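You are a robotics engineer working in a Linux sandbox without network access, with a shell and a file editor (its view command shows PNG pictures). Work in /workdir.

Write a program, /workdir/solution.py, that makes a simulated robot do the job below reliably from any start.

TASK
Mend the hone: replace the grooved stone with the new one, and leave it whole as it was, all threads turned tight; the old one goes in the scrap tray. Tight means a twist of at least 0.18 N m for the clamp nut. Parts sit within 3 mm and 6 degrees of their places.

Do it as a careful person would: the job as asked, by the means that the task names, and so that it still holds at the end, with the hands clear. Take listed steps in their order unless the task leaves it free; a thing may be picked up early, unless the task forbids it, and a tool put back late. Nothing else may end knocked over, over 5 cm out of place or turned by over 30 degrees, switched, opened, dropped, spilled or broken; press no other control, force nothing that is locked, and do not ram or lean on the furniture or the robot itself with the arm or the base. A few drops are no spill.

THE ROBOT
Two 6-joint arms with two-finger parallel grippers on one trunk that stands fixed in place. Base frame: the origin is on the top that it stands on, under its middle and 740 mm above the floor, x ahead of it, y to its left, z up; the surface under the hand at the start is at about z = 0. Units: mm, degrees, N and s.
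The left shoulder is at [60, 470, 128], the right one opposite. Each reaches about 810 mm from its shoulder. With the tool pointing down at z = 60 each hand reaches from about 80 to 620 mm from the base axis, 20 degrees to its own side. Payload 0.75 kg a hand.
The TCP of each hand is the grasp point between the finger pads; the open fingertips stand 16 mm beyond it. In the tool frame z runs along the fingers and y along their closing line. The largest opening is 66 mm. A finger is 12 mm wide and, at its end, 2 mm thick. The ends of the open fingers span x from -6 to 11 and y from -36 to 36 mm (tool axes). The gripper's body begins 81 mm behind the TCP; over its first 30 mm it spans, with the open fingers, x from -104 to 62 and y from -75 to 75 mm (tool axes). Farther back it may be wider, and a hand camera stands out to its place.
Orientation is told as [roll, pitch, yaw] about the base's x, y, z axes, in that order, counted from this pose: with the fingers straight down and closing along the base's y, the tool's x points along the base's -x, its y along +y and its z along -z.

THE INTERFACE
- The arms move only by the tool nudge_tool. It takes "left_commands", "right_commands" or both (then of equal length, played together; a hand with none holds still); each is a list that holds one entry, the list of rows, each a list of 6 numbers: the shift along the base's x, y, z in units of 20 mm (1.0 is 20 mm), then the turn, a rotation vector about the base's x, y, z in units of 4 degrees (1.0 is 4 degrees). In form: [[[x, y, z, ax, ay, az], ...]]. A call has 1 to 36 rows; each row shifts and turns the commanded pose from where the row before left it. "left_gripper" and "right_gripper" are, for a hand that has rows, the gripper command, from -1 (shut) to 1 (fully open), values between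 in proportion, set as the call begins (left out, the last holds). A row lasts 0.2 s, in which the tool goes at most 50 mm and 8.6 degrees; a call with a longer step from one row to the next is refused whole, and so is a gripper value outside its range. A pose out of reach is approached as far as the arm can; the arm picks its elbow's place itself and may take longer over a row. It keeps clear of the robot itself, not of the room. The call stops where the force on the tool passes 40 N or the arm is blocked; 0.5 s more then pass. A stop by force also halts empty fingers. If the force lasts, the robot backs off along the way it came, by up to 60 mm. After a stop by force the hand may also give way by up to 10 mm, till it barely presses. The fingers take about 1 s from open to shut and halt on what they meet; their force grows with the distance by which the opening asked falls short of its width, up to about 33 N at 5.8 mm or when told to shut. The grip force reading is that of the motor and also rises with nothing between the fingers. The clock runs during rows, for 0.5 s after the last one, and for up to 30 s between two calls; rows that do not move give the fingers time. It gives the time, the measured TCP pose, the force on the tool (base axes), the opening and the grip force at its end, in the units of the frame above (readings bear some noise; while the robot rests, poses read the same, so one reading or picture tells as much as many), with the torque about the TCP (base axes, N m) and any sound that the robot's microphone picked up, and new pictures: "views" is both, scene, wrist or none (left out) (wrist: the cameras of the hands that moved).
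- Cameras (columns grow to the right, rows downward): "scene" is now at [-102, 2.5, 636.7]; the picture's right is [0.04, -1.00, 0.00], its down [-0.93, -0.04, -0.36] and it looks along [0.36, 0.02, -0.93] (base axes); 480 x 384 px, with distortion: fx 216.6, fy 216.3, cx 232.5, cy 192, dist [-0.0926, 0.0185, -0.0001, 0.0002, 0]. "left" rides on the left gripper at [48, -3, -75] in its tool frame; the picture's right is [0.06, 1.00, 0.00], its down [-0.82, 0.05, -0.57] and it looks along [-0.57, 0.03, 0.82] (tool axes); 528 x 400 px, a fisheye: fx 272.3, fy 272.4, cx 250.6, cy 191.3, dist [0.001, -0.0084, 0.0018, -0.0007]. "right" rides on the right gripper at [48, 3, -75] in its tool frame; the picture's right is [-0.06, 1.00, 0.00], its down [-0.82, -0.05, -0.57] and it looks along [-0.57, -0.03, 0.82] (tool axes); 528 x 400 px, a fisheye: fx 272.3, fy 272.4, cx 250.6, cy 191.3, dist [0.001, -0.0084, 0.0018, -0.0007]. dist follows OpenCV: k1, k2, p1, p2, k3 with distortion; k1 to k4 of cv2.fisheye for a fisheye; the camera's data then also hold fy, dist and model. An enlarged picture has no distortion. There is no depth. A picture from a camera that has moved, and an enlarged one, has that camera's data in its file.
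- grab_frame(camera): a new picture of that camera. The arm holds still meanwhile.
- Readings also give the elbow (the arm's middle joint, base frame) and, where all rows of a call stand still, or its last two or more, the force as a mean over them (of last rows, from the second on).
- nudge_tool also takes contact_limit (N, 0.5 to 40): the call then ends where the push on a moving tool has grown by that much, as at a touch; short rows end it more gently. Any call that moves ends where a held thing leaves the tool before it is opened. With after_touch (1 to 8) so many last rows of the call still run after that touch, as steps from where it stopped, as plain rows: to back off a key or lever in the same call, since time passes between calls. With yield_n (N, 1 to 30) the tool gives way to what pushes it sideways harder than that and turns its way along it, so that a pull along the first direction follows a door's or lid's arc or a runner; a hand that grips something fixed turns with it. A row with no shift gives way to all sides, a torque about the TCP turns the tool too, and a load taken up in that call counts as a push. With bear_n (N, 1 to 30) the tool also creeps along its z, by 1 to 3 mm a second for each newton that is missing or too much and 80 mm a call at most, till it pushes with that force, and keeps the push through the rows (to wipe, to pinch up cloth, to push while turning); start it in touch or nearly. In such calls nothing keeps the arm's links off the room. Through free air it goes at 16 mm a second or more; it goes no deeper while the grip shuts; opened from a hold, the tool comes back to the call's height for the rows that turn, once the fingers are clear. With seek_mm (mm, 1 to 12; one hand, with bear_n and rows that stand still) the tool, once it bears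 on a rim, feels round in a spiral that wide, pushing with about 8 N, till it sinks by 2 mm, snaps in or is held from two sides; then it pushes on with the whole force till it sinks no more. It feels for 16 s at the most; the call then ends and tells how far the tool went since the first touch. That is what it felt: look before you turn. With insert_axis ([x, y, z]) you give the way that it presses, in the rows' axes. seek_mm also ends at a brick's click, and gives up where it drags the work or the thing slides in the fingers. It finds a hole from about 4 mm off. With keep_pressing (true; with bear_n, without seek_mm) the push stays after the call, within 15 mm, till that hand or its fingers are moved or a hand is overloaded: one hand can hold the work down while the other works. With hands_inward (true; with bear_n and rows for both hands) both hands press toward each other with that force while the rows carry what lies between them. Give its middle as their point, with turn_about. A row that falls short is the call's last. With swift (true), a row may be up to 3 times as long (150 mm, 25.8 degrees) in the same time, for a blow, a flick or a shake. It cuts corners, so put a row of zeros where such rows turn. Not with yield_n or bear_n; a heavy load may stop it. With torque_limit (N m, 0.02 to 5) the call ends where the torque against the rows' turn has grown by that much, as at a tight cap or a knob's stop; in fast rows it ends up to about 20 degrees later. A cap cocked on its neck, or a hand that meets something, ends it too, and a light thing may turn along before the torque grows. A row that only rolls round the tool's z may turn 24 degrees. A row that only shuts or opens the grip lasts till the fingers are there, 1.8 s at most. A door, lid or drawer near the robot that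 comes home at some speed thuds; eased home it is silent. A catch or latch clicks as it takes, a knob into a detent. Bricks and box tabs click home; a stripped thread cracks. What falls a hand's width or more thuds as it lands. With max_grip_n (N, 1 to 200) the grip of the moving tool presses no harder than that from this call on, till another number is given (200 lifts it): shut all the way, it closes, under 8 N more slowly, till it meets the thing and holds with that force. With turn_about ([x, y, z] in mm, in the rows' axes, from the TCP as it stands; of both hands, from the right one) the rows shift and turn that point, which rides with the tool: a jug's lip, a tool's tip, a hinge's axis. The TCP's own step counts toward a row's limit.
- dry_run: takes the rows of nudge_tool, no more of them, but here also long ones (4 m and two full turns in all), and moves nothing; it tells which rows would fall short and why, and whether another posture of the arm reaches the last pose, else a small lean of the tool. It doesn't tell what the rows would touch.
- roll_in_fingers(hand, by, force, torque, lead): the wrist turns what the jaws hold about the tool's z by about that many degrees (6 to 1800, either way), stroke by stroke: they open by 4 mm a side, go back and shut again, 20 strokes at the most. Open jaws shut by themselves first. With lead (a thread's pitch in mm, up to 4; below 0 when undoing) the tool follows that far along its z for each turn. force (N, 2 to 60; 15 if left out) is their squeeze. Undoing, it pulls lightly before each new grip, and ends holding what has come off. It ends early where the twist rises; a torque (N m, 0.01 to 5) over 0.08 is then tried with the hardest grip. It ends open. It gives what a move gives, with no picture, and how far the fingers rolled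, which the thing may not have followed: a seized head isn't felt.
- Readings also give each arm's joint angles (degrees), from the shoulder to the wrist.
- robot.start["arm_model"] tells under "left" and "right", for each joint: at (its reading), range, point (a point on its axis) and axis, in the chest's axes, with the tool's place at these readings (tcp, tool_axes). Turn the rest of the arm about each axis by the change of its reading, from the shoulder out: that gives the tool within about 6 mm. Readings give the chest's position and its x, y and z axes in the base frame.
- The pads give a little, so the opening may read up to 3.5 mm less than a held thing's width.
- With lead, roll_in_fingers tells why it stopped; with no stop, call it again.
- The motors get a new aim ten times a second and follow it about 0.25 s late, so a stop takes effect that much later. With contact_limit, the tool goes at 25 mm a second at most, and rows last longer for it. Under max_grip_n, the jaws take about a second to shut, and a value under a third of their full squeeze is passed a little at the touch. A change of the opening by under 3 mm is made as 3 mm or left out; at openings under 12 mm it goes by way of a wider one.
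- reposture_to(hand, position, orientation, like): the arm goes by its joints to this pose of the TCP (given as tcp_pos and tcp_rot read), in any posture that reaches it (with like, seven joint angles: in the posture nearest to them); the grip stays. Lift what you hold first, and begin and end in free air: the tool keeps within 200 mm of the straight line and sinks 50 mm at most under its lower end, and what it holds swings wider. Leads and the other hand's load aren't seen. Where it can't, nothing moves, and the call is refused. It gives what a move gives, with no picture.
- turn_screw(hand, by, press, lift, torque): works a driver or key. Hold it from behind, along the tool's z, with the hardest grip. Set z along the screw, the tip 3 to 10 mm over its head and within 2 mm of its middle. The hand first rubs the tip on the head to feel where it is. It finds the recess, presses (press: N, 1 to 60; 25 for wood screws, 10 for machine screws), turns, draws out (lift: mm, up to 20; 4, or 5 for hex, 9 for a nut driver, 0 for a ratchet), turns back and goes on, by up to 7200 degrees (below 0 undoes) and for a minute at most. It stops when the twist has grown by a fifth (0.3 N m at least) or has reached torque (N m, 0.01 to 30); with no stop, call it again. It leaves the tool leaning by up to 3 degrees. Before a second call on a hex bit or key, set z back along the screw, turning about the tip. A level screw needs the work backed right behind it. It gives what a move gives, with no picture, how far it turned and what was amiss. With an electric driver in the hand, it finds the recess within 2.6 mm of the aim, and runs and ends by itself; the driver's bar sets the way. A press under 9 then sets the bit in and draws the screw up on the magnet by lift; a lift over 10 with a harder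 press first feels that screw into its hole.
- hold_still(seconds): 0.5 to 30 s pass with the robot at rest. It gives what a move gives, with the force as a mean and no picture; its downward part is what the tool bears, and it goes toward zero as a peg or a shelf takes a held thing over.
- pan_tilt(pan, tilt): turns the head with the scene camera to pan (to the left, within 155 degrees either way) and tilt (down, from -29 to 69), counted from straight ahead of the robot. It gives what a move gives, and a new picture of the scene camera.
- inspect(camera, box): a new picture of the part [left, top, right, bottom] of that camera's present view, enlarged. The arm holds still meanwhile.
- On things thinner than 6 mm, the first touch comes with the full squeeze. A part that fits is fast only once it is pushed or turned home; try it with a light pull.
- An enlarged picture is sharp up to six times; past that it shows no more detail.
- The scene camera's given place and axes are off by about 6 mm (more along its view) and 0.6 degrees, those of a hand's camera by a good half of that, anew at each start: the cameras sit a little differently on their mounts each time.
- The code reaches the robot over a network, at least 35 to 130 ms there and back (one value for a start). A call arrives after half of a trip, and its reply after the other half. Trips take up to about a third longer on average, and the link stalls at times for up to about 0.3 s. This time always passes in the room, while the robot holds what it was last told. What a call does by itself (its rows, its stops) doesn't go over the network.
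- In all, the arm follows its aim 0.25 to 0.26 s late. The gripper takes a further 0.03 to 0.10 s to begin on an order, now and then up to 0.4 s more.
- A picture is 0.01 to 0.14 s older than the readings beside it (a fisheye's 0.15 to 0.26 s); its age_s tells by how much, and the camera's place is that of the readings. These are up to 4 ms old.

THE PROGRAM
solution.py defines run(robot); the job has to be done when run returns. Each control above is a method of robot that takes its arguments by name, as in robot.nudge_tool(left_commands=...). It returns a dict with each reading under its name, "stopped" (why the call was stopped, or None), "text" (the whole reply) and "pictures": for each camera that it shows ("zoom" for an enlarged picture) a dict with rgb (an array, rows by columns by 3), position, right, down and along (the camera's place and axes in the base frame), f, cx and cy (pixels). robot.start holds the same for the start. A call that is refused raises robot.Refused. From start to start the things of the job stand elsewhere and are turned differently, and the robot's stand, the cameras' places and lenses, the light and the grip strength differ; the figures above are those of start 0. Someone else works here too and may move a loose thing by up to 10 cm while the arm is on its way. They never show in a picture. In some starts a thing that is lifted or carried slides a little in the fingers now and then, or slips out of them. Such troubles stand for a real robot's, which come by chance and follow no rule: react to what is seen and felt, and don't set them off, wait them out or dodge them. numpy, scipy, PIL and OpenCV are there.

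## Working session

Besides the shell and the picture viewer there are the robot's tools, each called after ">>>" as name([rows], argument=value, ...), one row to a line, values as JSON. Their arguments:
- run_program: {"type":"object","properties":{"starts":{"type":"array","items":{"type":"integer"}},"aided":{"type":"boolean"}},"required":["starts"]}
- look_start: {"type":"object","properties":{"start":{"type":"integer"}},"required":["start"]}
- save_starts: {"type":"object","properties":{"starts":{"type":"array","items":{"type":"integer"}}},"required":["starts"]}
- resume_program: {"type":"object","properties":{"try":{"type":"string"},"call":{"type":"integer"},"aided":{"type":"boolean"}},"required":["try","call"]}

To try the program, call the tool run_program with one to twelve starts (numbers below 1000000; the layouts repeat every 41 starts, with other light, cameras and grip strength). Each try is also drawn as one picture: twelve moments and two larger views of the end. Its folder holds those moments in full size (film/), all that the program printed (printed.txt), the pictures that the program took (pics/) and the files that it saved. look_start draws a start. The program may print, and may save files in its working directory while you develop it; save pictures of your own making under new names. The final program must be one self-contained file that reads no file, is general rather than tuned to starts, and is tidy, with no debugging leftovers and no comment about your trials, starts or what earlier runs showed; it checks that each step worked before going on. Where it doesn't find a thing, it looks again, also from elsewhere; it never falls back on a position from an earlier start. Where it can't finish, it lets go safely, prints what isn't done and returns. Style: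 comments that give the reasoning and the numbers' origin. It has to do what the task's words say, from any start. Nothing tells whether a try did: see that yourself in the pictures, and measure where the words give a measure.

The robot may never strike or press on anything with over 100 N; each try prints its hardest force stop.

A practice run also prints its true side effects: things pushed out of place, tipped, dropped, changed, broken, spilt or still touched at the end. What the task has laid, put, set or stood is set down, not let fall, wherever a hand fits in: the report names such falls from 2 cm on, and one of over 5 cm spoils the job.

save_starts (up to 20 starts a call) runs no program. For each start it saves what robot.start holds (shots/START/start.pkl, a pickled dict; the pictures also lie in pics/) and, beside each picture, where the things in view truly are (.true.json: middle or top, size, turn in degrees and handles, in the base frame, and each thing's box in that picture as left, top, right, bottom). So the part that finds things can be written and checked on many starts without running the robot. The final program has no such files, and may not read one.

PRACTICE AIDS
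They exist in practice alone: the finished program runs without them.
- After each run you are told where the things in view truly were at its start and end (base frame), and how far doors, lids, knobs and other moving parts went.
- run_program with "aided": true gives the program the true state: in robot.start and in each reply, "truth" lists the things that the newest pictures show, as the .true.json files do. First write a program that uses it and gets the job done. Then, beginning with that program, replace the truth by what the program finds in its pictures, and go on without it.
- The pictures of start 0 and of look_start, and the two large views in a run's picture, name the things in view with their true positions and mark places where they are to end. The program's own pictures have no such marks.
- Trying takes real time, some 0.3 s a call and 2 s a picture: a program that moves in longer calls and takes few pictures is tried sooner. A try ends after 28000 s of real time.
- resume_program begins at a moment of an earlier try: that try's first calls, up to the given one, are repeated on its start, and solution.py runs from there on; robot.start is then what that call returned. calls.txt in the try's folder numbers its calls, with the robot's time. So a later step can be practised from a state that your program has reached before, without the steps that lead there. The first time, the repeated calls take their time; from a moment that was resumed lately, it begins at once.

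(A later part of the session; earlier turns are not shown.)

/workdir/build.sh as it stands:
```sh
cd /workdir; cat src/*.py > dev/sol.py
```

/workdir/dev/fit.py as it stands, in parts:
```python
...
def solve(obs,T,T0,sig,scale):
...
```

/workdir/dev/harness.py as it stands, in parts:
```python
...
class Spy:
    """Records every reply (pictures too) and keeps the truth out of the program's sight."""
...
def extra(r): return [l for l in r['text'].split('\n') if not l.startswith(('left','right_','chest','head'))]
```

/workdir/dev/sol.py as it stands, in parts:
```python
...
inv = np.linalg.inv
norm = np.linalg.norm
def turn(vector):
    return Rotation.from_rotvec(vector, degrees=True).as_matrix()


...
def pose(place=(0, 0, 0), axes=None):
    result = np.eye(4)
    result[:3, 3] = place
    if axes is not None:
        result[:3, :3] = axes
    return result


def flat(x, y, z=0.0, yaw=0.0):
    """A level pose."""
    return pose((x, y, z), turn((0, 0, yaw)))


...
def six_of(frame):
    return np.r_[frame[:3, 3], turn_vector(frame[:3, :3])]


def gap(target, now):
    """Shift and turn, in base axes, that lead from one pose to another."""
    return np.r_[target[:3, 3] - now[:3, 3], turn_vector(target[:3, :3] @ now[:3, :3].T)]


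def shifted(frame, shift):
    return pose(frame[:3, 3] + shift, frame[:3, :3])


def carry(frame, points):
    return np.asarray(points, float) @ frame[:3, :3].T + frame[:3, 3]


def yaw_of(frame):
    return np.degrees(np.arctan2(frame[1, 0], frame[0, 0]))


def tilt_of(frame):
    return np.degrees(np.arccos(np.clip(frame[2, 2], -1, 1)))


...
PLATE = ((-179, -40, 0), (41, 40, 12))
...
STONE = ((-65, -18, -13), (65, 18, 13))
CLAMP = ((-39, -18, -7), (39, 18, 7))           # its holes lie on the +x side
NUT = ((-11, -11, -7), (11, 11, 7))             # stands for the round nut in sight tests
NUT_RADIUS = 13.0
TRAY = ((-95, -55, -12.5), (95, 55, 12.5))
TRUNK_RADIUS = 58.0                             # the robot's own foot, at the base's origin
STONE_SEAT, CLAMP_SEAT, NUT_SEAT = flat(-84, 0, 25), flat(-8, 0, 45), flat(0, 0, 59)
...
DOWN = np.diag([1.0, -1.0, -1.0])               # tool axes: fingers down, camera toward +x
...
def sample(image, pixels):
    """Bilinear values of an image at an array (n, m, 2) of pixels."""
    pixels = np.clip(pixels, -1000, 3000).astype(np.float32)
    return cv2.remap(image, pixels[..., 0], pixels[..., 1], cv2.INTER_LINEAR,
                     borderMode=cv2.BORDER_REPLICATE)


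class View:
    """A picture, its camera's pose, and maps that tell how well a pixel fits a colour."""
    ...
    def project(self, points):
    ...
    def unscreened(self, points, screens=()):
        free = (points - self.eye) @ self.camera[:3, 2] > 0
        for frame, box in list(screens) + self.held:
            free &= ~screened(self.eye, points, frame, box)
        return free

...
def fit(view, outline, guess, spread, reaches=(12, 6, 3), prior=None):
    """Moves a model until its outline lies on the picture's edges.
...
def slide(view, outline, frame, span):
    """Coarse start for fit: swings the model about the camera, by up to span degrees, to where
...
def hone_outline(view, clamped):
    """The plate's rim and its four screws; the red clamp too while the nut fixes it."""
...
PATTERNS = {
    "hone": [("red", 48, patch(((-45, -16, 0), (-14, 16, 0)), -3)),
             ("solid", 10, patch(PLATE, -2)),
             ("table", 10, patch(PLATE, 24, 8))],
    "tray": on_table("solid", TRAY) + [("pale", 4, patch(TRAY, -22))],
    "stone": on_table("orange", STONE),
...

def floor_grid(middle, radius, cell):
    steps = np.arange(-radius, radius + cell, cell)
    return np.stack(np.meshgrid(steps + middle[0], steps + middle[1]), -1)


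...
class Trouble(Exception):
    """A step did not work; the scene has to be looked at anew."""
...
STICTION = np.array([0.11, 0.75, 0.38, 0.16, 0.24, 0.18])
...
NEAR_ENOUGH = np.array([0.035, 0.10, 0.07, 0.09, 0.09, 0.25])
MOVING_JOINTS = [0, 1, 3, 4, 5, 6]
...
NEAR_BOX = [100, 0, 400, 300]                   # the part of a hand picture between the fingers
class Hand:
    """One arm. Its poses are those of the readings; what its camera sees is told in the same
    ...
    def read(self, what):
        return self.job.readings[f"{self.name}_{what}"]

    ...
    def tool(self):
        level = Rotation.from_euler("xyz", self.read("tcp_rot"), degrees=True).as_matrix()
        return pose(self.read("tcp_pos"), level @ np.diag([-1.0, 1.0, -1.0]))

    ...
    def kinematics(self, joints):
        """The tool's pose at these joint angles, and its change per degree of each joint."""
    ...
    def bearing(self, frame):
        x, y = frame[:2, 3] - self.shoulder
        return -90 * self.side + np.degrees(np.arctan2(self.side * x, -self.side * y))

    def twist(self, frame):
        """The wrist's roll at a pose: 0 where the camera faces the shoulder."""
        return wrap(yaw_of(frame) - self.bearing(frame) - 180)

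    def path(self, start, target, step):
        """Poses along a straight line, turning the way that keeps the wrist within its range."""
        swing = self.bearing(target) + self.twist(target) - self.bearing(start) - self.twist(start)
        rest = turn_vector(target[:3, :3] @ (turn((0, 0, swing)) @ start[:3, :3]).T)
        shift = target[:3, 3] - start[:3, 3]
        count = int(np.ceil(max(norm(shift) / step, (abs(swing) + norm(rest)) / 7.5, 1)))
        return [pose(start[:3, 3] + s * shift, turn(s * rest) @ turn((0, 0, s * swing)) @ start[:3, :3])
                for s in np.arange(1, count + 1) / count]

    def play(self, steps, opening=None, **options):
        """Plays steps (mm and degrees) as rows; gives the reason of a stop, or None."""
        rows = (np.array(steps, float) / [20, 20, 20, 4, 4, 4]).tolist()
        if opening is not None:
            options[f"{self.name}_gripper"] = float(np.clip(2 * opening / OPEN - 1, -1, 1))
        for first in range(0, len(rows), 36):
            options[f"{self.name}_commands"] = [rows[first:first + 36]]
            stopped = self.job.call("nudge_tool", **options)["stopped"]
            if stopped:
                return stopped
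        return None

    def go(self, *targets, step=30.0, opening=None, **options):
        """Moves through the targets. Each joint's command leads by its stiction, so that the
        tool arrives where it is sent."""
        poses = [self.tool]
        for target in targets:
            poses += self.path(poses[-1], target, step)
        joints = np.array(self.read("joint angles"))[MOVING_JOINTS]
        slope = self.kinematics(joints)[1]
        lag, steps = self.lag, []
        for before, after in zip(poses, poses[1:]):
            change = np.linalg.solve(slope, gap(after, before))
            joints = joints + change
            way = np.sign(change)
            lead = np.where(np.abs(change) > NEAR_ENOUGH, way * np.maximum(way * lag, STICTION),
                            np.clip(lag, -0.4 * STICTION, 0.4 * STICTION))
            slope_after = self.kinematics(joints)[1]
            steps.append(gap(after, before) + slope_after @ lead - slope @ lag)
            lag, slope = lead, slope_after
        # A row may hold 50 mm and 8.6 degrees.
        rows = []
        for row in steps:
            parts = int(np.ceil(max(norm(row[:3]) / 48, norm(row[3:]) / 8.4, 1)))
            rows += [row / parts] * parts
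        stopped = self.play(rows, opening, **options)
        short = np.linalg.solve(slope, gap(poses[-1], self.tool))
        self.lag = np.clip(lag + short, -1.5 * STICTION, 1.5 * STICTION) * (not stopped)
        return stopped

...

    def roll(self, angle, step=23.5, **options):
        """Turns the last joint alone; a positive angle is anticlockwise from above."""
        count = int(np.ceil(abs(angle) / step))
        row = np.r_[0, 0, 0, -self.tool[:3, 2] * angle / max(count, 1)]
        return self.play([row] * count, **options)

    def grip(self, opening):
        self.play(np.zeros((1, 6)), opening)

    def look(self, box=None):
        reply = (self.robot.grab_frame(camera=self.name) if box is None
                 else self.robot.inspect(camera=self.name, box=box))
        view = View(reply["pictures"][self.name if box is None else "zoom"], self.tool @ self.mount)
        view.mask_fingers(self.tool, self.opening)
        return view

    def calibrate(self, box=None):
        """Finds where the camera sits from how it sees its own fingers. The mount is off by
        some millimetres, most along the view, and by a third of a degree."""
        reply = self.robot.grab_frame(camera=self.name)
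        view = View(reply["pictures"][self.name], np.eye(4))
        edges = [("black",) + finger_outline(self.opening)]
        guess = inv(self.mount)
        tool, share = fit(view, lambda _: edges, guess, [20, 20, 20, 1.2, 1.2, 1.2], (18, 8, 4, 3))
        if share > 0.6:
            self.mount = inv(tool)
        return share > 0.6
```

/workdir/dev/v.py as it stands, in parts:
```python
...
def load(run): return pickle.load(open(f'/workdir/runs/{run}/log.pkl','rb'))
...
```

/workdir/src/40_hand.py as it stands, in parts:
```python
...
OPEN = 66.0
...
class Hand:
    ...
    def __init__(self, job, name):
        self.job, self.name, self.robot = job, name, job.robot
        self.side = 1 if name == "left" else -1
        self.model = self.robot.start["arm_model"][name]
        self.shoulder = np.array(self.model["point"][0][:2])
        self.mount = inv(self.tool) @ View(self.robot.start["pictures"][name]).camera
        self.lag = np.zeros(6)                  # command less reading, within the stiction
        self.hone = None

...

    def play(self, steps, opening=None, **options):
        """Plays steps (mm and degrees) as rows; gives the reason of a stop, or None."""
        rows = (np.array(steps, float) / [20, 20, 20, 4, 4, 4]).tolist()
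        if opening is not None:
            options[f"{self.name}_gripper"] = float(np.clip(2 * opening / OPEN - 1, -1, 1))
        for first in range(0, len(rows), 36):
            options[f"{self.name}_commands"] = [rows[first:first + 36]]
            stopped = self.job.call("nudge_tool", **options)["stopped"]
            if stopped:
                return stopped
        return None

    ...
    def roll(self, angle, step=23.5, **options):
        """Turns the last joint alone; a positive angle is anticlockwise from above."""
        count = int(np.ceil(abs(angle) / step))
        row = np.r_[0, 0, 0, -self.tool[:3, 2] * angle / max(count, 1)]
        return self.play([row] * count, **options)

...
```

```bash
cd /workdir; python3 - <<'EOF'
p='/workdir/src/35_search.py';s=open(p).read()
a=s.index('def floor_grid');
s=s[:a]+'''def plan_points(ground, radius, cell, height=0.0):
    """A square grid over the table frame ground; rows run along its y, columns along its x."""
    steps = np.arange(-radius, radius + cell, cell)
    return carry(ground, np.dstack(np.meshgrid(steps, steps) + (np.full((len(steps),) * 2, height),)))


def from_above(view, kind, points):
    """A colour map as if seen from straight above, and where the picture shows it."""
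    pixels = view.project(points)
    seen = sample(view.clear, pixels) * view.unscreened(points.reshape(-1, 3)).reshape(points.shape[:2])
    seen *= (points[..., 0] > TRUNK_RADIUS) | (np.abs(points[..., 1]) > TRUNK_RADIUS)
    return sample(view.maps[kind], pixels) * seen, seen


def search(view, name, ground, radius, cell=3.0):
    """Tries a pattern at every turn and every place within radius of the table frame ground.
    Gives the best frame, and a score from 0 to 1: the product of how well its patches fit."""
    pattern = PATTERNS[name]
    half = int(max(norm(points, axis=1).max() for _, _, points in pattern) / cell) + 2
    layers = [from_above(view, kind, plan_points(ground, radius + half * cell, cell, height))
              for kind, height, _ in pattern]
    best = (ground, 0.0)
    for yaw in {"hone": range(0, 360, 6), "nut": [0]}.get(name, range(-90, 90, 6)):
        score = 1.0
        for (colour, seen), (_, _, points) in zip(layers, pattern):
            column, row = np.rint(points @ turn((0, 0, yaw))[:2, :2].T / cell + half).astype(int).T
            kernel = np.zeros((2 * half + 1,) * 2, np.float32)
            np.add.at(kernel, (row, column), 1 / len(points))
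            # Up to four tenths of a patch may be hidden without loss.
            score = score * (cv2.matchTemplate(colour, kernel, cv2.TM_CCORR)
                             / np.maximum(cv2.matchTemplate(seen, kernel, cv2.TM_CCORR), 0.6))
        score = cv2.GaussianBlur(score, (0, 0), 1.0)
        row, column = np.unravel_index(score.argmax(), score.shape)
        if score[row, column] > best[1]:
            best = (ground @ flat(column * cell - radius, row * cell - radius, 0, yaw), score[row, column])
    return best


class Floor:
    """Where the table is bare, from the scene camera."""
    CELL, RADIUS = 5.0, 500

    def __init__(self):
        self.points = plan_points(np.eye(4), self.RADIUS, self.CELL)
        self.bare = np.zeros(self.points.shape[:2], bool)

    def update(self, view):
        """What the black arms hide stays as it was last seen."""
        table, seen = from_above(view, "table", self.points)
        hidden = cv2.dilate(from_above(view, "black", self.points)[0], np.ones((5, 5))) > 0.3
        self.bare = np.where(hidden | (seen < 0.5), self.bare | (table > 0.6), table > 0.6)

    def within(self, frame, box, grow):
        local = carry(inv(frame), self.points)[..., :2]
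        return ((local > np.array(box[0][:2]) - grow) & (local < np.array(box[1][:2]) + grow)).all(-1)

    def room(self, mask):
        """Each cell's distance from the nearest one outside the mask."""
        return cv2.distanceTransform(mask.astype(np.uint8), cv2.DIST_L2, 5) * self.CELL

    def at(self, values, point):
        column, row = np.clip(np.rint((point[:2] + self.RADIUS) / self.CELL), 0, len(values) - 1).astype(int)
        return values[row, column]


'''
open(p,'w').write(s)

p='/workdir/src/10_geo.py';s=open(p).read()
s=s.replace('''def shifted(frame, shift):
    return pose(frame[:3, 3] + shift, frame[:3, :3])
''','''def above(tool, height):
    """The pose so far back along a downward tool's own axis."""
    return tool @ pose((0, 0, -height))
''')
open(p,'w').write(s)

p='/workdir/src/40_hand.py';s=open(p).read()
a=s.index('    def go(self');b=s.index('    def roll(self')
s=s[:a]+'''    def go(self, *targets, step=30.0, opening=None):
        """Moves through the targets. Each joint's command leads by its stiction, so that the
        tool arrives where it is sent."""
        poses = [self.tool]
        for target in targets:
            poses += self.path(poses[-1], target, step)
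        joints = np.array(self.read("joint angles"))[MOVING_JOINTS]
        slope = self.kinematics(joints)[1]
        lag, rows = self.lag, []
        for before, after in zip(poses, poses[1:]):
            change = np.linalg.solve(slope, gap(after, before))
            joints = joints + change
            way = np.sign(change)
            lead = np.where(np.abs(change) > NEAR_ENOUGH, way * np.maximum(way * lag, STICTION),
                            np.clip(lag, -0.4 * STICTION, 0.4 * STICTION))
            slope_after = self.kinematics(joints)[1]
            row = gap(after, before) + slope_after @ lead - slope @ lag
            parts = int(np.ceil(max(norm(row[:3]) / 48, norm(row[3:]) / 8.4, 1)))   # a row's limits
            rows += [row / parts] * parts
            lag, slope = lead, slope_after
        self.play(rows, opening)
        short = np.linalg.solve(slope, gap(poses[-1], self.tool))
        self.lag = np.clip(lag + short, -1.5 * STICTION, 1.5 * STICTION)
        return np.array(rows)

    def settle(self, target, across=0.5, along=1.5, tries=6, opening=None):
        """Repeats a move until the readings agree with the target; gives what is left."""
        for _ in range(tries):
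            miss = gap(target, self.tool)
            if (opening is None and norm(miss[:2]) < across and abs(miss[2]) < along
                    and norm(miss[3:]) < max(0.6, across)):
                break
            self.go(target, step=30.0 if norm(miss[:3]) > 40 else 8.0, opening=opening)
            opening = None
        return gap(target, self.tool)

    def tug(self):
        """Pulls up by 5 mm, which comes to about 12 N on a fixed thing. Tells whether the hand
        rose; if not, the pull is taken back."""
        before, lag = self.tool, self.lag
        rows = self.go(above(before, 5), step=2.5)
        if self.tool[2, 3] - before[2, 3] > 2.2:
            return True
        self.play(-rows[::-1])
        self.lag = lag
        return False

    def lower(self, depth):
        """Goes on down in short steps until something bears the hand, by depth at the most.
        The soft arm then presses with 5 to 10 N; that is eased off. Tells whether it was borne."""
        down, top, sent = self.tool[:3, 2], self.tool[:3, 3], 0.0
        while sent - (self.tool[:3, 3] - top) @ down < 3.5:
            if (self.tool[:3, 3] - top) @ down > depth:
                return False
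            self.play([np.r_[1.1 * down, 0, 0, 0]] * 2)
            sent += 2.2
        self.play([np.r_[((self.tool[:3, 3] - top) @ down - sent) * down, 0, 0, 0]])
        return True

'''+s[b:]
s=s.replace('''        """Plays steps (mm and degrees) as rows; gives the reason of a stop, or None."""''','''        """Plays steps (mm and degrees) as rows. Tells whether a torque limit ended them."""''')
s=s.replace('''            if stopped:
                return stopped
        return None
''','''            if stopped:
                self.lag = np.zeros(6)          # a stop sets the command back to the readings
                if "torque_limit" in options and "torque" in stopped:
                    return True
                raise Trouble(f"the {self.name} arm was stopped ({stopped})")
        return False
''')
s=s.replace("def calibrate(self, box=None):","def calibrate(self):")
s=s.replace('''    def path(self''','''    def ground(self, place, yaw):
        """A frame that lies flat on the table. The readings' tilt error comes from the joints
        beyond the first, so it is that found at the hone, swung round with the arm."""
        swing = self.bearing(flat(*place[:2])) - self.bearing(self.hone)
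        axes = turn((0, 0, swing)) @ self.hone[:3, :3] @ turn((0, 0, yaw - swing - yaw_of(self.hone)))
        return pose((*place[:2], self.hone[2, 3]), axes)

    def path(self''')
open(p,'w').write(s)
EOF
cat > src/50_job.py <<'EOF'
# ---------------------------------------------------------------- the job

class Part:
    """A loose part. at is where it was last seen, in the terms of the hand that moves it."""

    def __init__(self, title, kind, colour, box, grasp):
        self.title, self.kind, self.colour, self.box = title, kind, colour, box
        self.grasp = pose(grasp, DOWN)          # the tool's pose in the part's frame
        self.width = 2 * (NUT_RADIUS if kind == "nut" else box[1][1])
        self.at = self.in_hand = None


# The tool's height on its way: a held stone then clears the stud by 15 mm.
CARRY_HEIGHT = 102.0
PITCH = 1.25


class Job:
    def __init__(self, robot):
        self.robot, self.readings = robot, robot.start
        self.hands = [Hand(self, "left"), Hand(self, "right")]
        self.floor = Floor()
        # The fingertips, 16 mm beyond the tool's point, stay 3 mm over what nut and clamp lie on.
        self.nut = Part("nut", "nut", "solid", NUT, (0, 0, 12))
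        self.clamp = Part("clamp", "clamp", "red", CLAMP, (-3, 0, 12))
        self.old = Part("grooved stone", "stone", "orange", STONE, (-3, 0, 11))
        self.new = Part("new stone", "stone", "orange", STONE, (-3, 0, 11))

    def call(self, name, **arguments):
        self.readings = getattr(self.robot, name)(**arguments)
        return self.readings

    def scene(self):
        view = View(self.robot.grab_frame(camera="scene")["pictures"]["scene"])
        self.floor.update(view)
        return view

    def survey(self):
        for hand in self.hands:
            hand.go(pose(np.r_[hand.tool[:2, 3], 320], hand.tool[:3, :3]))
            hand.go(self.rest_pose(hand, 320))
        view = self.scene()
        found = {name: search(view, name, flat(150, 0), 480, 4.0) for name in ("hone", "tray", "stone")}
        self.hone, self.tray, self.stone = (found[name][0] for name in ("hone", "tray", "stone"))
        self.low = (self.floor.within(self.hone, PLATE, 30) | self.floor.within(self.tray, TRAY, 25)
                    | self.floor.within(self.stone, STONE, 25))
        self.near, self.far = sorted(self.hands, key=lambda hand: norm(hand.shoulder - self.tray[:2, 3]))

    def rest_pose(self, hand, height):
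        return flat(hand.shoulder[0] + 190, hand.shoulder[1] - 40 * hand.side, height, 180) @ pose(axes=DOWN)

    def at_hone(self, hand, x, z, yaw=0):
        """A tool pose over the hone with the camera on the shoulder's side."""
        toward_stone = (hand.shoulder - hand.hone[:2, 3]) @ hand.hone[:2, 0] < 0
        return hand.hone @ flat(x, 0, z, yaw + 180 * toward_stone) @ pose(axes=DOWN)

    def travel(self, hand, target, opening=None):
        """Goes by way of the hone's long axis, which leads clear between leaflet and trunk."""
        stops = []
        for end in (hand.tool, target):
            x, y, z = carry(inv(hand.hone), end[:3, 3])
            height = max(CARRY_HEIGHT, min(z, 200))
            lane = hand.hone[:2, 3] + np.clip(x, -290, 200) * hand.hone[:2, 0]
            stops.append([above(end, max(CARRY_HEIGHT - end[2, 3] + hand.hone[2, 3], 0)),
                          pose((*lane, max(hand.hone[2, 3] + CARRY_HEIGHT, min(end[2, 3], 200))), end[:3, :3])])
        if norm(target[:2, 3] - hand.tool[:2, 3]) < 130:
            hand.go(stops[0][0], stops[1][0], target, opening=opening)
        else:
            hand.go(*stops[0], *stops[1][::-1], target, opening=opening)

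    def fit_hone(self, hand, view, clamped, coarse=False):
        outline = hone_outline(view, clamped)
        guess = slide(view, outline, hand.hone, 6) if coarse else hand.hone
        frame, share = fit(view, outline, guess, [20, 20, 20, 6, 6, 6], (14, 8, 4, 3), hand.hone)
        if share > 0.6:
            hand.hone = frame
        return share

    def meet_hone(self, hand, x):
        hand.hone = self.hone
        self.travel(hand, self.at_hone(hand, x, 150))
        hand.calibrate()
        view = hand.look()
        hand.hone, score = search(view, "hone", hand.hone, 60)
        self.fit_hone(hand, view, True, True)
        for z in (125, 95):
            hand.go(self.at_hone(hand, x, z))
            self.fit_hone(hand, hand.look(), True)

    def headroom(self, hand, tool):
        """Whether the bracket on the gripper, which stands out 104 mm opposite the camera, is clear
        of tall things. The leaflet leans back, by 50 mm or more at the bracket's height."""
        tip = carry(tool, (-80, 0, 0)) + self.hone[:3, 3] - hand.hone[:3, 3]
        return abs(hand.twist(tool)) < 166 and self.floor.at(self.floor.bare | self.low, tip)

    def stroke_range(self, hand):
        ends = []
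        for way in (-15, 15):
            yaw = 0
            while abs(yaw) < 165 and self.headroom(hand, self.at_hone(hand, 0, 70, yaw + way)):
                yaw += way
            ends.append(yaw)
        return ends

    def close_on(self, hand, part):
        hand.grip(0)
        if abs(hand.opening - part.width + 1) > 3:
            raise Trouble(f"the fingers closed to {hand.opening:.0f} mm, not on the {part.title}")

    def unscrew(self):
        hand, nut = self.near, self.nut
        first, last = self.stroke_range(hand)
        height = (NUT_SEAT @ nut.grasp)[2, 3]
        hand.settle(self.at_hone(hand, 0, height + 22), opening=38)
        hand.roll(first)
        for turned in np.arange(0, 14 * 360, last - first):
            hand.settle(self.at_hone(hand, 0, height + PITCH * min(turned / 360, 7), first))
            self.close_on(hand, nut)
            hand.roll(last - first)
            if hand.tug():
                return
            hand.grip(38)
            hand.roll(first - last)
        raise Trouble("the nut does not come off")


EOF
cat > dev/drive.py <<'EOF'
import sys,pickle,time; sys.path.insert(0,'/workdir/dev')
from sol import *
from harness import *
import sol
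_fit=sol.fit
def fit_logged(view,outline,guess,spread,*a,**k):
    r=_fit(view,outline,guess,spread,*a,**k);print('    fit %.2f'%r[1],six_of(inv(guess)@r[0]).round(1));return r
sol.fit=fit_logged
_search=sol.search
def search_logged(view,name,ground,*a,**k):
    r=_search(view,name,ground,*a,**k);print('    search',name,'%.2f'%r[1],r[0][:2,3].round(),round(yaw_of(r[0])));return r
sol.search=search_logged
def begin(robot,run=None,n=None):
    robot=Spy(robot)
    if run is None: return robot,Job(robot)
    job=pickle.load(open(f'/workdir/runs/{run}/state_{n}.pkl','rb'));job.robot=robot;robot.n=n
    for h in job.hands: h.robot=robot
    return robot,job
def save(job,tag=''):
    r=job.robot;job.robot=None
    for h in job.hands: h.robot=None
    pickle.dump(job,open(f'state_{r.n}.pkl','wb'));job.robot=r
    for h in job.hands: h.robot=r
    print('== state',r.n,'t',job.readings['t'],tag)
def show(job,h,tag=''):
    T=inv(h.hone)@h.tool@pose(axes=DOWN)
    print(tag,job.robot.n,T[:3,3].round(1),'tilt %.1f yaw %.0f'%(tilt_of(T),yaw_of(T)),'F',h.read('ft_force'),h.read('torque')[2],'w',h.opening)
def true(job,name):
    t=job.robot.true(name);return t and (t['centre'],t['yaw'],t.get('tilt'))
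EOF
cat > solution.py <<'EOF'
import sys; sys.path.insert(0,'/workdir/dev')
from drive import *
def run(robot):
    robot,job=begin(robot)
    job.survey(); h=job.near
    job.meet_hone(h,0); save(job,'met'); print('range',job.stroke_range(h),'hone tilt',tilt_of(h.hone))
    # height check by touch
    h.go(job.at_hone(h,-34,90),opening=14);h.settle(job.at_hone(h,-34,76));print(h.lower(15));show(job,h,'touch (68)');h.go(job.at_hone(h,-34,95))
    tug=h.tug
    def t():
        show(job,h,'stroke');r=tug();show(job,h,'  tug');return r
    h.tug=t
    job.unscrew(); del h.tug; save(job,'off'); print(true(job,'clamp nut'))
    h.look(NEAR_BOX)
    h.go(above(h.tool,12),step=4);h.look(NEAR_BOX)
    h.go(job.at_hone(h,0,102));h.look(NEAR_BOX);h.look();save(job,'up'); print(true(job,'clamp nut'))
EOF
sh build.sh
```

```text
(no output)
```

>>> run_program(starts=[1,29], aided=true)

```text
start 1: the program crashed; ended at 70 s after 53 calls; force stops 0; side effects: hn nut is still touched; picture: runs/015_start1/film.png
truly, at the start (base frame, mm): new stone middle [201.0, 296.0, 13.0], turned -12.0 degrees; stone clamp middle [145.0, -1.0, 45.0], turned -90.0 degrees; clamp nut middle [145.0, -9.0, 59.0], turned -90.0 degrees; grooved stone middle [145.0, 75.0, 25.0], turned -90.0 degrees; tray top [56.0, -178.0, 4.0], turned -70.0 degrees; honing leaflet middle [416.0, 19.0, 133.0], turned -74.0 degrees; scrap tray middle [56.0, -178.0, 13.0], turned -70.0 degrees
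truly, at the end (base frame, mm): new stone middle [201.0, 296.0, 13.0], turned -12.0 degrees; stone clamp middle [146.0, -1.0, 45.0], turned -92.0 degrees; clamp nut middle [145.0, -9.0, 61.0], turned 134.0 degrees; grooved stone middle [145.0, 75.0, 25.0], turned -90.0 degrees; tray top [56.0, -178.0, 4.0], turned -70.0 degrees; scrap tray middle [56.0, -178.0, 13.0], turned -70.0 degrees; honing leaflet middle [416.0, 19.0, 133.0], turned -74.0 degrees
    search hone 0.86 [146. -16.] -90
    search tray 0.93 [  58. -188.] -72
    search stone 0.98 [202. 292.] -12
    fit 0.84 [ 2.1  0.1 -3.8 -0.1  0.2 -0.1]
    search hone 0.91 [146.   5.] -90
    fit 0.93 [ 2.  -0.9  1.9  0.9  2.1 -1.1]
    fit 0.94 [-2.1 -0.8 -2.7  0.   0.3 -0.1]
    fit 0.94 [ 3.6 -0.6 -0.9 -0.1 -0.2  0.2]
== state 12 t 16.6 met
range [-165, 150] hone tilt 1.4388633281058614
True
touch (68) 20 [-32.4   1.   71. ] tilt 0.2 yaw 0 F [-0.4, 0.0, -1.9] 0.0 w 14.4
stroke 35 [ 0.4 -0.5 72.3] tilt 0.4 yaw 150 F [0.4, -1.9, 12.7] -0.03 w 24.1
  tug 37 [ 0.4 -0.4 72.2] tilt 0.2 yaw 150 F [0.8, -0.2, 11.0] -0.03 w 24.1
stroke 47 [ 1.4 -1.4 72.3] tilt 1.1 yaw 149 F [2.7, -7.2, 13.4] -0.02 w 24.3
  tug 49 [ 1.4 -1.4 72.3] tilt 1.0 yaw 149 F [1.8, -5.0, 13.7] 0.02 w 24.3
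  [53] stopped: stopped in row 3 (right hand): the arm was blocked (hand on something outside); the commanded pose is now the measured one
Traceback (most recent call last):
  File "solution.py", line 13, in run
    job.unscrew(); del h.tug; save(job,'off'); print(true(job,'clamp nut'))
    ~~~~~~~~~~~^^
  File "/workdir/dev/sol.py", line 718, in unscrew
    hand.settle(self.at_hone(hand, 0, height + PITCH * min(turned / 360, 7), first))
    ~~~~~~~~~~~^^^^^^^^^^^^^^^^^^^^^^^^^^^^^^^^^^^^^^^^^^^^^^^^^^^^^^^^^^^^^^^^^^^^^
  File "/workdir/dev/sol.py", line 546, in settle
    self.go(target, step=30.0 if norm(miss[:3]) > 40 else 8.0, opening=opening)
    ~~~~~~~^^^^^^^^^^^^^^^^^^^^^^^^^^^^^^^^^^^^^^^^^^^^^^^^^^^^^^^^^^^^^^^^^^^^
  File "/workdir/dev/sol.py", line 534, in go
    self.play(rows, opening)
    ~~~~~~~~~^^^^^^^^^^^^^^^
  File "/workdir/dev/sol.py", line 511, in play
    raise Trouble(f"the {self.name} arm was stopped ({stopped})")
sol.Trouble: the right arm was stopped (stopped in row 3 (right hand): the arm was blocked (hand on something outside); the commanded pose is now the measured one)

start 29: the program ran to its end; ended at 249 s after 225 calls; force stops 0; side effects: hn nut is still touched; picture: runs/015_start29/film.png
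truly, at the start (base frame, mm): new stone middle [221.0, 273.0, 13.0], turned 180.0 degrees; stone clamp middle [145.0, -1.0, 45.0], turned -90.0 degrees; clamp nut middle [145.0, -9.0, 59.0], turned -90.0 degrees; grooved stone middle [145.0, 75.0, 25.0], turned -90.0 degrees; tray top [56.0, -171.0, 4.0], turned -101.0 degrees; honing leaflet middle [316.0, -65.0, 133.0], turned -86.0 degrees; scrap tray middle [56.0, -171.0, 13.0], turned -101.0 degrees
truly, at the end (base frame, mm): new stone middle [221.0, 273.0, 13.0], turned 180.0 degrees; stone clamp middle [146.0, -1.0, 45.0], turned -94.0 degrees; clamp nut middle [144.0, -8.0, 88.0], turned -30.0 degrees; grooved stone middle [145.0, 75.0, 25.0], turned -90.0 degrees; tray top [56.0, -171.0, 4.0], turned -101.0 degrees; honing leaflet middle [316.0, -65.0, 133.0], turned -86.0 degrees; scrap tray middle [56.0, -171.0, 13.0], turned -101.0 degrees
yaw 75 F [-1.9, -5.4, 3.9] 0.0 w 24.2
  tug 50 [-0.6 -1.9 70.9] tilt 1.8 yaw 75 F [-1.7, -4.8, 1.2] 0.03 w 24.2
stroke 60 [ 0.  -0.5 71. ] tilt 1.6 yaw 74 F [-0.7, -4.4, 2.9] -0.02 w 24.8
  tug 62 [ 0.  -0.4 71. ] tilt 1.7 yaw 75 F [0.3, -4.0, 3.2] 0.0 w 24.8
stroke 72 [-0.5 -1.2 72.8] tilt 1.9 yaw 74 F [-1.7, -7.9, 0.9] 0.01 w 24.2
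  tug 74 [-0.5 -1.2 72.8] tilt 1.9 yaw 75 F [-2.4, -7.2, 1.1] -0.03 w 24.2
stroke 81 [ 0.1  0.2 73.9] tilt 3.2 yaw 74 F [-0.7, -2.3, -4.2] -0.05 w 25.0
  tug 83 [ 0.   0.3 74. ] tilt 3.3 yaw 74 F [0.2, -2.5, 0.0] -0.02 w 25.0
stroke 92 [-0.7 -0.6 74.5] tilt 4.7 yaw 74 F [-1.7, -2.1, -9.2] -0.05 w 24.5
  tug 94 [-0.8 -0.4 74.6] tilt 5.1 yaw 74 F [0.0, -4.7, -5.1] 0.0 w 24.6
stroke 104 [ 0.3  0.1 73.2] tilt 1.4 yaw 74 F [0.4, 2.6, -0.1] -0.01 w 24.8
  tug 106 [ 0.3  0.2 73.3] tilt 1.7 yaw 75 F [1.5, 6.7, 0.3] -0.01 w 25.0
stroke 113 [-0.2  0.2 74.5] tilt 4.4 yaw 74 F [1.1, -0.2, -9.7] -0.05 w 24.4
  tug 115 [-0.3  0.1 74.6] tilt 4.9 yaw 74 F [-0.6, -1.2, -4.8] -0.03 w 24.4
stroke 125 [ 0.1  0.1 74.6] tilt 1.9 yaw 75 F [-0.9, -2.0, -0.1] -0.06 w 25.0
  tug 127 [ 0.1  0.1 74.7] tilt 2.3 yaw 75 F [0.6, -0.5, -0.2] -0.02 w 25.0
stroke 137 [-0.1 -0.8 75.9] tilt 1.7 yaw 75 F [0.5, -0.5, 0.0] -0.02 w 24.2
  tug 139 [-0.2 -0.7 76.1] tilt 2.3 yaw 75 F [-0.5, 0.4, 2.3] -0.01 w 24.2
stroke 148 [-0.2 -0.7 77.3] tilt 2.0 yaw 75 F [-0.8, -3.6, -0.2] -0.01 w 25.0
  tug 150 [-0.3 -0.7 77.7] tilt 2.3 yaw 75 F [-0.1, -3.4, 3.5] -0.02 w 25.0
stroke 160 [-0.4 -1.6 76.1] tilt 2.0 yaw 75 F [-0.2, -1.2, 0.2] -0.01 w 24.2
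  tug 162 [-0.5 -1.5 76.3] tilt 2.7 yaw 75 F [0.2, 2.4, 5.3] -0.02 w 24.4
stroke 171 [-0.9 -1.1 77.6] tilt 3.3 yaw 74 F [-2.0, -5.3, -2.1] -0.04 w 25.0
  tug 173 [-0.9 -1.1 77.7] tilt 3.5 yaw 75 F [-1.5, -3.6, -0.7] -0.03 w 25.0
stroke 183 [ 0.7  2.3 77.1] tilt 3.1 yaw 74 F [2.4, 3.0, -5.4] -0.04 w 24.2
  tug 185 [ 0.9  2.5 78.1] tilt 3.3 yaw 74 F [0.6, 2.7, -5.9] -0.09 w 24.2
stroke 193 [ 0.   0.6 77.5] tilt 3.2 yaw 74 F [-0.3, -2.3, -2.4] -0.03 w 25.0
  tug 195 [-0.1  0.6 77.5] tilt 3.5 yaw 74 F [0.1, -2.2, -0.1] -0.02 w 25.0
stroke 204 [-0.   0.2 78.8] tilt 2.5 yaw 74 F [-0.5, 0.3, -1.6] -0.02 w 24.2
  tug 206 [-0.1  0.2 78.8] tilt 3.0 yaw 75 F [0.6, -1.0, 0.4] -0.03 w 24.2
stroke 216 [ 1.2  2.6 81.4] tilt 2.3 yaw 75 F [0.1, -2.7, -1.0] 0.0 w 24.8
  tug 217 [ 0.7  2.7 84.5] tilt 2.4 yaw 75 F [0.2, -3.2, -1.8] 0.01 w 24.8
== state 217 t 244.2 off
([148.0, -10.0, 72.0], 44.0, 2)
== state 224 t 248.9 up
([144.0, -8.0, 88.0], -30.0, 3)
```

```bash
cd /workdir; head -14 runs/015_start29/printed.txt; python3 - <<'EOF'
p='/workdir/src/40_hand.py';s=open(p).read()
s=s.replace('''        self.lag = np.zeros(6)                  # command less reading, within the stiction
''','''        self.aim = self.tool                    # the commanded pose
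''')
a=s.index('    def play(self');b=s.index('    def settle(self')
s=s[:a]+'''    def take_aim(self):
        """Rows are steps from a commanded pose that no reading tells; this sets it outright."""
        self.aim = self.tool
        self.job.call("reposture_to", hand=self.name, position=self.read("tcp_pos"),
                      orientation=self.read("tcp_rot"), like=self.read("joint angles"))

    def play(self, steps, opening=None, **options):
        """Plays steps (mm and degrees) as rows. Tells whether a torque limit ended them."""
        steps = np.array(steps, float)
        if opening is not None:
            options[f"{self.name}_gripper"] = float(np.clip(2 * opening / OPEN - 1, -1, 1))
        for first in range(0, len(steps), 36):
            rows = steps[first:first + 36]
            options[f"{self.name}_commands"] = [(rows / [20, 20, 20, 4, 4, 4]).tolist()]
            stopped = self.job.call("nudge_tool", **options)["stopped"]
            if stopped:
                self.aim = self.tool            # a stop sets the command back to the readings
                if "torque_limit" in options and "torque" in stopped:
                    return True
                raise Trouble(f"the {self.name} arm was stopped ({stopped})")
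            for row in rows:
                self.aim = pose(self.aim[:3, 3] + row[:3], turn(row[3:]) @ self.aim[:3, :3])
        return False

    def command(self, aims, opening=None):
        """Sends the commanded pose through the given ones."""
        rows = []
        for before, after in zip([self.aim] + aims, aims):
            step = gap(after, before)
            parts = int(np.ceil(max(norm(step[:3]) / 48, norm(step[3:]) / 8.4, 1)))   # a row's limits
            rows += [step / parts] * parts
        self.play(rows, opening)

    def go(self, *targets, step=30.0, opening=None):
        """Moves through the targets. Each joint's command leads by its stiction, so that the
        tool arrives where it is sent."""
        poses = [self.tool]
        for target in targets:
            poses += self.path(poses[-1], target, step)
        joints = np.array(self.read("joint angles"))[MOVING_JOINTS]
        slope = self.kinematics(joints)[1]
        lag = np.clip(np.linalg.solve(slope, gap(self.aim, self.tool)), -1.6 * STICTION, 1.6 * STICTION)
        aims = []
        for before, after in zip(poses, poses[1:]):
            change = np.linalg.solve(slope, gap(after, before))
            joints = joints + change
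            way = np.sign(change)
            lag = np.where(np.abs(change) > NEAR_ENOUGH, way * np.maximum(way * lag, STICTION),
                           np.clip(lag, -0.4 * STICTION, 0.4 * STICTION))
            slope = self.kinematics(joints)[1]
            lead = slope @ lag
            aims.append(pose(after[:3, 3] + lead[:3], turn(lead[3:]) @ after[:3, :3]))
        self.command(aims, opening)

'''+s[b:]
s=s.replace('''        before, lag = self.tool, self.lag
        rows = self.go(above(before, 5), step=2.5)
        if self.tool[2, 3] - before[2, 3] > 2.2:
            return True
        self.play(-rows[::-1])
        self.lag = lag
        return False
''','''        before, aim = self.tool, self.aim
        self.go(above(before, 5), step=2.5)
        if self.tool[2, 3] - before[2, 3] > 2.2:
            return True
        self.command([aim])
        return False
''')
s=s.replace("-self.tool[:3, 2] * angle","-self.aim[:3, 2] * angle")
open(p,'w').write(s)
p='/workdir/src/50_job.py';s=open(p).read()
s=s.replace('''            hand.go(self.rest_pose(hand, 320))
''','''            hand.go(self.rest_pose(hand, 320))
            hand.take_aim()
''')
open(p,'w').write(s)
EOF
cat >> dev/drive.py <<'EOF'
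def lag(h):
    return np.linalg.solve(h.kinematics(np.array(h.read('joint angles'))[MOVING_JOINTS])[1],gap(h.aim,h.tool))
def joints(h): return np.array(h.read('joint angles'))[MOVING_JOINTS]
EOF
cat > solution.py <<'EOF'
import sys; sys.path.insert(0,'/workdir/dev')
from drive import *
def run(robot):
    robot,job=begin(robot)
    job.survey(); h=job.near; print(extra(job.readings),lag(h))
    job.meet_hone(h,0)
    for z in (125,95,150,95):
        q=joints(h);h.go(job.at_hone(h,0,z));T=h.tool;v=h.look();job.call('hold_still',seconds=.5);T2=h.tool;v2=h.look()
        a,b=[_fit(x,hone_outline(x,True),h.hone,[20,20,20,6,6,6],(14,8,4,3),h.hone)[0] for x in (v,v2)]
        print(z,'creep',gap(T2,T)[:3].round(1),'now',gap(a,h.hone)[:3].round(1),'later',gap(b,h.hone).round(1))
    h.hone=b
    rng=np.random.default_rng(0);rec=[]
    for k in range(24):
        T=job.at_hone(h,0,110)@pose(rng.normal(0,[8,3,1][k%3],3));q=joints(h);h.go(T,step=8);rec.append((joints(h)-q,lag(h),gap(T,h.tool)))
    pickle.dump(rec,open('rec.pkl','wb'))
    D,L,E=np.array(rec).transpose(1,0,2)
    for s in(1,-1): print(s,[ '%.2f~%.2f'%(L[D[:,j]*s>.15,j].mean(),L[D[:,j]*s>.15,j].std()) if (D[:,j]*s>.15).any() else '-' for j in range(6)])
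    print('miss',np.abs(E).mean(0))
    h.go(job.at_hone(h,-34,90),opening=14);h.settle(job.at_hone(h,-34,76));print(h.lower(15));show(job,h,'touch (68)');h.go(job.at_hone(h,-34,95))
    for a in (160,-320,160): h.roll(a);show(job,h,'roll')
EOF
sed -i 's/^from drive import \*/from drive import *; from drive import _fit/' solution.py; sh build.sh
```

```text
    search hone 0.76 [138.  -8.] -90
    search tray 0.93 [  50. -168.] 78
    search stone 0.98 [218. 276.] 0
    fit 0.85 [-1.   2.1  2.2 -0.1 -0.3 -0.1]
    search hone 0.92 [147.   1.] -84
    fit 0.92 [ 1.7 -0.6  1.7  1.1  1.1 -1.5]
    fit 0.93 [ 0.2 -0.1 -3.3  0.2  0.1  0.4]
    fit 0.94 [ 0.8 -1.3  1.4 -0.1  0.  -0.1]
== state 12 t 17.0 met
range [-60, 75] hone tilt 1.435873897944832
True
touch (68) 22 [-33.3  -0.6  76.8] tilt 0.2 yaw 0 F [0.0, -2.1, -1.7] 0.0 w 14.4
stroke 36 [ 0.1  0.3 71.8] tilt 2.9 yaw 74 F [-0.5, -3.3, 0.3] -0.01 w 25.0
  tug 38 [-0.   0.3 71.9] tilt 3.6 yaw 75 F [-1.3, -2.0, 0.2] 0.02 w 25.0
```

>>> run_program(starts=[1,4,13], aided=true)

```text
start 1: the program ran to its end; ended at 70 s after 68 calls; force stops 0; side effects: none; picture: runs/016_start1/film.png
truly, at the start (base frame, mm): new stone middle [201.0, 296.0, 13.0], turned -12.0 degrees; stone clamp middle [145.0, -1.0, 45.0], turned -90.0 degrees; clamp nut middle [145.0, -9.0, 59.0], turned -90.0 degrees; grooved stone middle [145.0, 75.0, 25.0], turned -90.0 degrees; tray top [56.0, -178.0, 4.0], turned -70.0 degrees; honing leaflet middle [416.0, 19.0, 133.0], turned -74.0 degrees; scrap tray middle [56.0, -178.0, 13.0], turned -70.0 degrees
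truly, at the end (base frame, mm): new stone middle [201.0, 296.0, 13.0], turned -12.0 degrees; stone clamp middle [145.0, -1.0, 45.0], turned -90.0 degrees; clamp nut middle [145.0, -9.0, 59.0], turned -90.0 degrees; grooved stone middle [145.0, 75.0, 25.0], turned -90.0 degrees; tray top [56.0, -178.0, 4.0], turned -70.0 degrees; scrap tray middle [56.0, -178.0, 13.0], turned -70.0 degrees; honing leaflet middle [416.0, 19.0, 133.0], turned -74.0 degrees
    search hone 0.86 [146. -16.] -90
    search tray 0.94 [  58. -188.] -72
    search stone 0.98 [202. 292.] -12
['t: 9.6'] [ 0.   -0.   -0.06 -0.02 -0.04  0.1 ]
    fit 0.74 [ 2.1  0.1 -3.8 -0.1  0.3 -0.1]
    search hone 0.92 [146.   2.] -90
    fit 0.93 [ 1.6 -0.5  0.9  1.   1.5 -1.1]
    fit 0.93 [-0.6 -2.7 -2.8  0.  -0.   0.1]
    fit 0.94 [ 1.8  0.4 -1.4 -0.1  0.2  0. ]
125 creep [0.3 0.2 0.5] now [1.1 0.6 6.5] later [ 1.   0.5  4.1 -0.1  0.  -0.1]
95 creep [ 0.3 -0.1 -1.8] now [ 0.3 -0.2 -0.6] later [ 0.5 -0.4  4.4 -0.1  0.   0. ]
150 creep [0.  0.1 0.8] now [1.3 0.7 6.7] later [ 1.4  1.   4.4 -0.2  0.  -0.1]
95 creep [ 0.  -0.1 -0.5] now [0.6 0.  1.7] later [ 0.4 -0.4  4.4 -0.1 -0.  -0. ]
1 ['0.06~0.10', '-0.31~0.21', '0.20~0.13', '-', '-0.15~0.14', '0.06~0.16']
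-1 ['-0.15~0.07', '-1.95~0.10', '-0.67~0.26', '0.08~0.00', '-0.38~0.15', '-0.13~0.10']
miss [0.79 2.06 8.06 1.25 0.19 0.1 ]
True
touch (68) 64 [-32.9  -0.2  73. ] tilt 0.3 yaw -0 F [1.0, 0.0, -1.8] 0.02 w 14.4
roll 66 [-32.3  -1.3  90.4] tilt 1.0 yaw 160 F [-0.2, 2.2, -1.7] -0.03 w 14.4
roll 67 [-33.1  -1.   91.9] tilt 0.7 yaw -160 F [0.2, 4.6, -0.4] -0.01 w 14.4
roll 68 [-32.9  -1.1  92.4] tilt 0.7 yaw -0 F [-0.2, 2.4, -0.7] -0.02 w 14.4

start 4: the program ran to its end; ended at 69 s after 68 calls; force stops 0; side effects: none; picture: runs/016_start4/film.png
truly, at the start (base frame, mm): new stone middle [274.0, -413.0, 13.0], turned -154.0 degrees; stone clamp middle [155.0, 1.0, 45.0], turned 90.0 degrees; clamp nut middle [155.0, 9.0, 59.0], turned 90.0 degrees; grooved stone middle [155.0, -75.0, 25.0], turned 90.0 degrees; tray top [50.0, 192.0, 4.0], turned 82.0 degrees; scrap tray middle [50.0, 192.0, 13.0], turned 82.0 degrees
truly, at the end (base frame, mm): new stone middle [274.0, -413.0, 13.0], turned -154.0 degrees; stone clamp middle [155.0, 1.0, 45.0], turned 90.0 degrees; clamp nut middle [155.0, 9.0, 59.0], turned 90.0 degrees; grooved stone middle [155.0, -75.0, 25.0], turned 90.0 degrees; tray top [50.0, 192.0, 4.0], turned 82.0 degrees; scrap tray middle [50.0, 192.0, 13.0], turned 82.0 degrees; honing leaflet middle [-167.0, -121.0, 133.0], turned 89.0 degrees
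    search hone 0.76 [150.   8.] 90
    search tray 0.93 [ 46. 192.] 84
    search stone 0.96 [ 274. -416.] 24
['t: 9.6'] [ 0.07 -0.03 -0.31 -0.05  0.04  0.17]
    fit 0.95 [ 0.9  2.5 -4.3  0.3  0.3  0.1]
    search hone 0.91 [153.   5.] 90
    fit 0.93 [ 0.9 -2.2  1.3 -0.2  0.4 -2.2]
    fit 0.93 [ 0.5 -1.3 -5.4 -0.2 -0.1 -0.3]
    fit 0.94 [ 0.3  1.8 -0.3  0.1  0.2  0.2]
125 creep [-0.2 -0.1  1.7] now [ 0.1 -0.5  6.7] later [-0.1 -0.5  5.6  0.   0.   0.1]
95 creep [ 0.2  0.  -1. ] now [-0.5 -0.6  4.8] later [-0.3 -0.5  5.4 -0.   0.1 -0. ]
150 creep [0.2 0.2 0.8] now [ 0.1 -0.3 10.9] later [ 0.4 -0.2  5.7  0.1  0.   0.1]
95 creep [ 0.  -0.1 -0.4] now [-0.3 -0.7  1.4] later [-0.4 -0.3  5.5 -0.   0.  -0. ]
1 ['0.13~0.09', '-0.37~0.18', '0.19~0.22', '0.10~0.11', '-0.06~0.15', '0.08~0.17']
-1 ['-0.12~0.06', '-2.02~0.12', '-0.63~0.21', '0.15~0.02', '-0.40~0.15', '-0.09~0.11']
miss [0.49 1.96 8.3  1.26 0.22 0.09]
True
touch (68) 64 [-32.    0.2  72.2] tilt 0.8 yaw 0 F [-0.2, 0.9, -1.0] -0.01 w 14.4
roll 66 [-33.4   1.4  89.4] tilt 0.9 yaw 160 F [0.5, -2.2, -1.4] 0.0 w 14.4
roll 67 [-34.6   0.8  91. ] tilt 0.6 yaw -160 F [0.3, -2.9, -0.8] 0.05 w 14.4
roll 68 [-34.1   0.7  91.5] tilt 0.6 yaw -0 F [0.8, 0.1, -2.1] 0.03 w 14.4

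start 13: the program ran to its end; ended at 71 s after 68 calls; force stops 0; side effects: none; picture: runs/016_start13/film.png
truly, at the start (base frame, mm): new stone middle [154.0, 276.0, 13.0], turned 17.0 degrees; stone clamp middle [145.0, -1.0, 45.0], turned -90.0 degrees; clamp nut middle [145.0, -9.0, 59.0], turned -90.0 degrees; grooved stone middle [145.0, 75.0, 25.0], turned -90.0 degrees; tray top [172.0, -233.0, 4.0], turned -120.0 degrees; honing leaflet middle [437.0, 106.0, 133.0], turned -81.0 degrees; scrap tray middle [172.0, -233.0, 13.0], turned -120.0 degrees
truly, at the end (base frame, mm): new stone middle [154.0, 276.0, 13.0], turned 17.0 degrees; stone clamp middle [145.0, -1.0, 45.0], turned -90.0 degrees; clamp nut middle [145.0, -9.0, 59.0], turned -90.0 degrees; grooved stone middle [145.0, 75.0, 25.0], turned -90.0 degrees; tray top [172.0, -233.0, 4.0], turned -120.0 degrees; scrap tray middle [172.0, -233.0, 13.0], turned -120.0 degrees; honing leaflet middle [437.0, 106.0, 133.0], turned -81.0 degrees
    search hone 0.86 [138.  -8.] -90
    search tray 0.94 [ 170. -236.] 60
    search stone 0.98 [146. 280.] 18
['t: 9.7'] [ 0.04 -0.02 -0.08 -0.04 -0.09  0.03]
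    fit 0.92 [-1.8  0.6 -0.3 -0.5  0.3 -0.3]
    search hone 0.92 [132.   7.] -96
    fit 0.93 [-0.1  0.1  0.7 -2.3  3.2  2.4]
    fit 0.93 [ 0.9  0.6  0.8 -0.1  0.  -0.2]
    fit 0.94 [ 2.1  1.8 -3.4 -0.  -0.  -0.3]
125 creep [ 0.2 -0.2  0.6] now [-0.5  1.7  4.9] later [-0.3  1.7  3.4  0.2 -0.1  0.1]
95 creep [-0.2 -0.3 -1. ] now [-0.5 -0.1 -1.1] later [ 0.3  0.3  2.9  0.2 -0.1 -0.1]
150 creep [0.2 0.1 0.9] now [-1.6  3.3  5. ] later [-1.7  2.9  3.3 -0.  -0.2  0.4]
95 creep [-0.2 -0.2 -0.8] now [0.4 0.6 1.7] later [ 0.6  0.1  3.1  0.2 -0.1 -0.1]
1 ['0.17~0.10', '-0.19~0.15', '0.09~0.27', '-0.11~0.00', '-0.00~0.22', '0.04~0.16']
-1 ['-0.11~0.03', '-2.00~0.19', '-0.81~0.36', '0.03~0.00', '-0.26~0.16', '-0.09~0.13']
miss [0.73 2.46 9.14 1.32 0.28 0.08]
True
touch (68) 64 [-31.8   0.3  71.6] tilt 0.8 yaw -0 F [0.5, 4.2, -0.7] -0.01 w 14.3
roll 66 [-32.5   1.1  90.9] tilt 0.8 yaw 160 F [0.8, 3.9, -1.1] -0.02 w 14.3
roll 67 [-32.2   0.8  91.8] tilt 0.9 yaw -160 F [-0.1, 0.9, -1.2] 0.02 w 14.3
roll 68 [-31.9   0.5  91.4] tilt 0.8 yaw -0 F [0.7, 1.2, -1.4] -0.01 w 14.3
```

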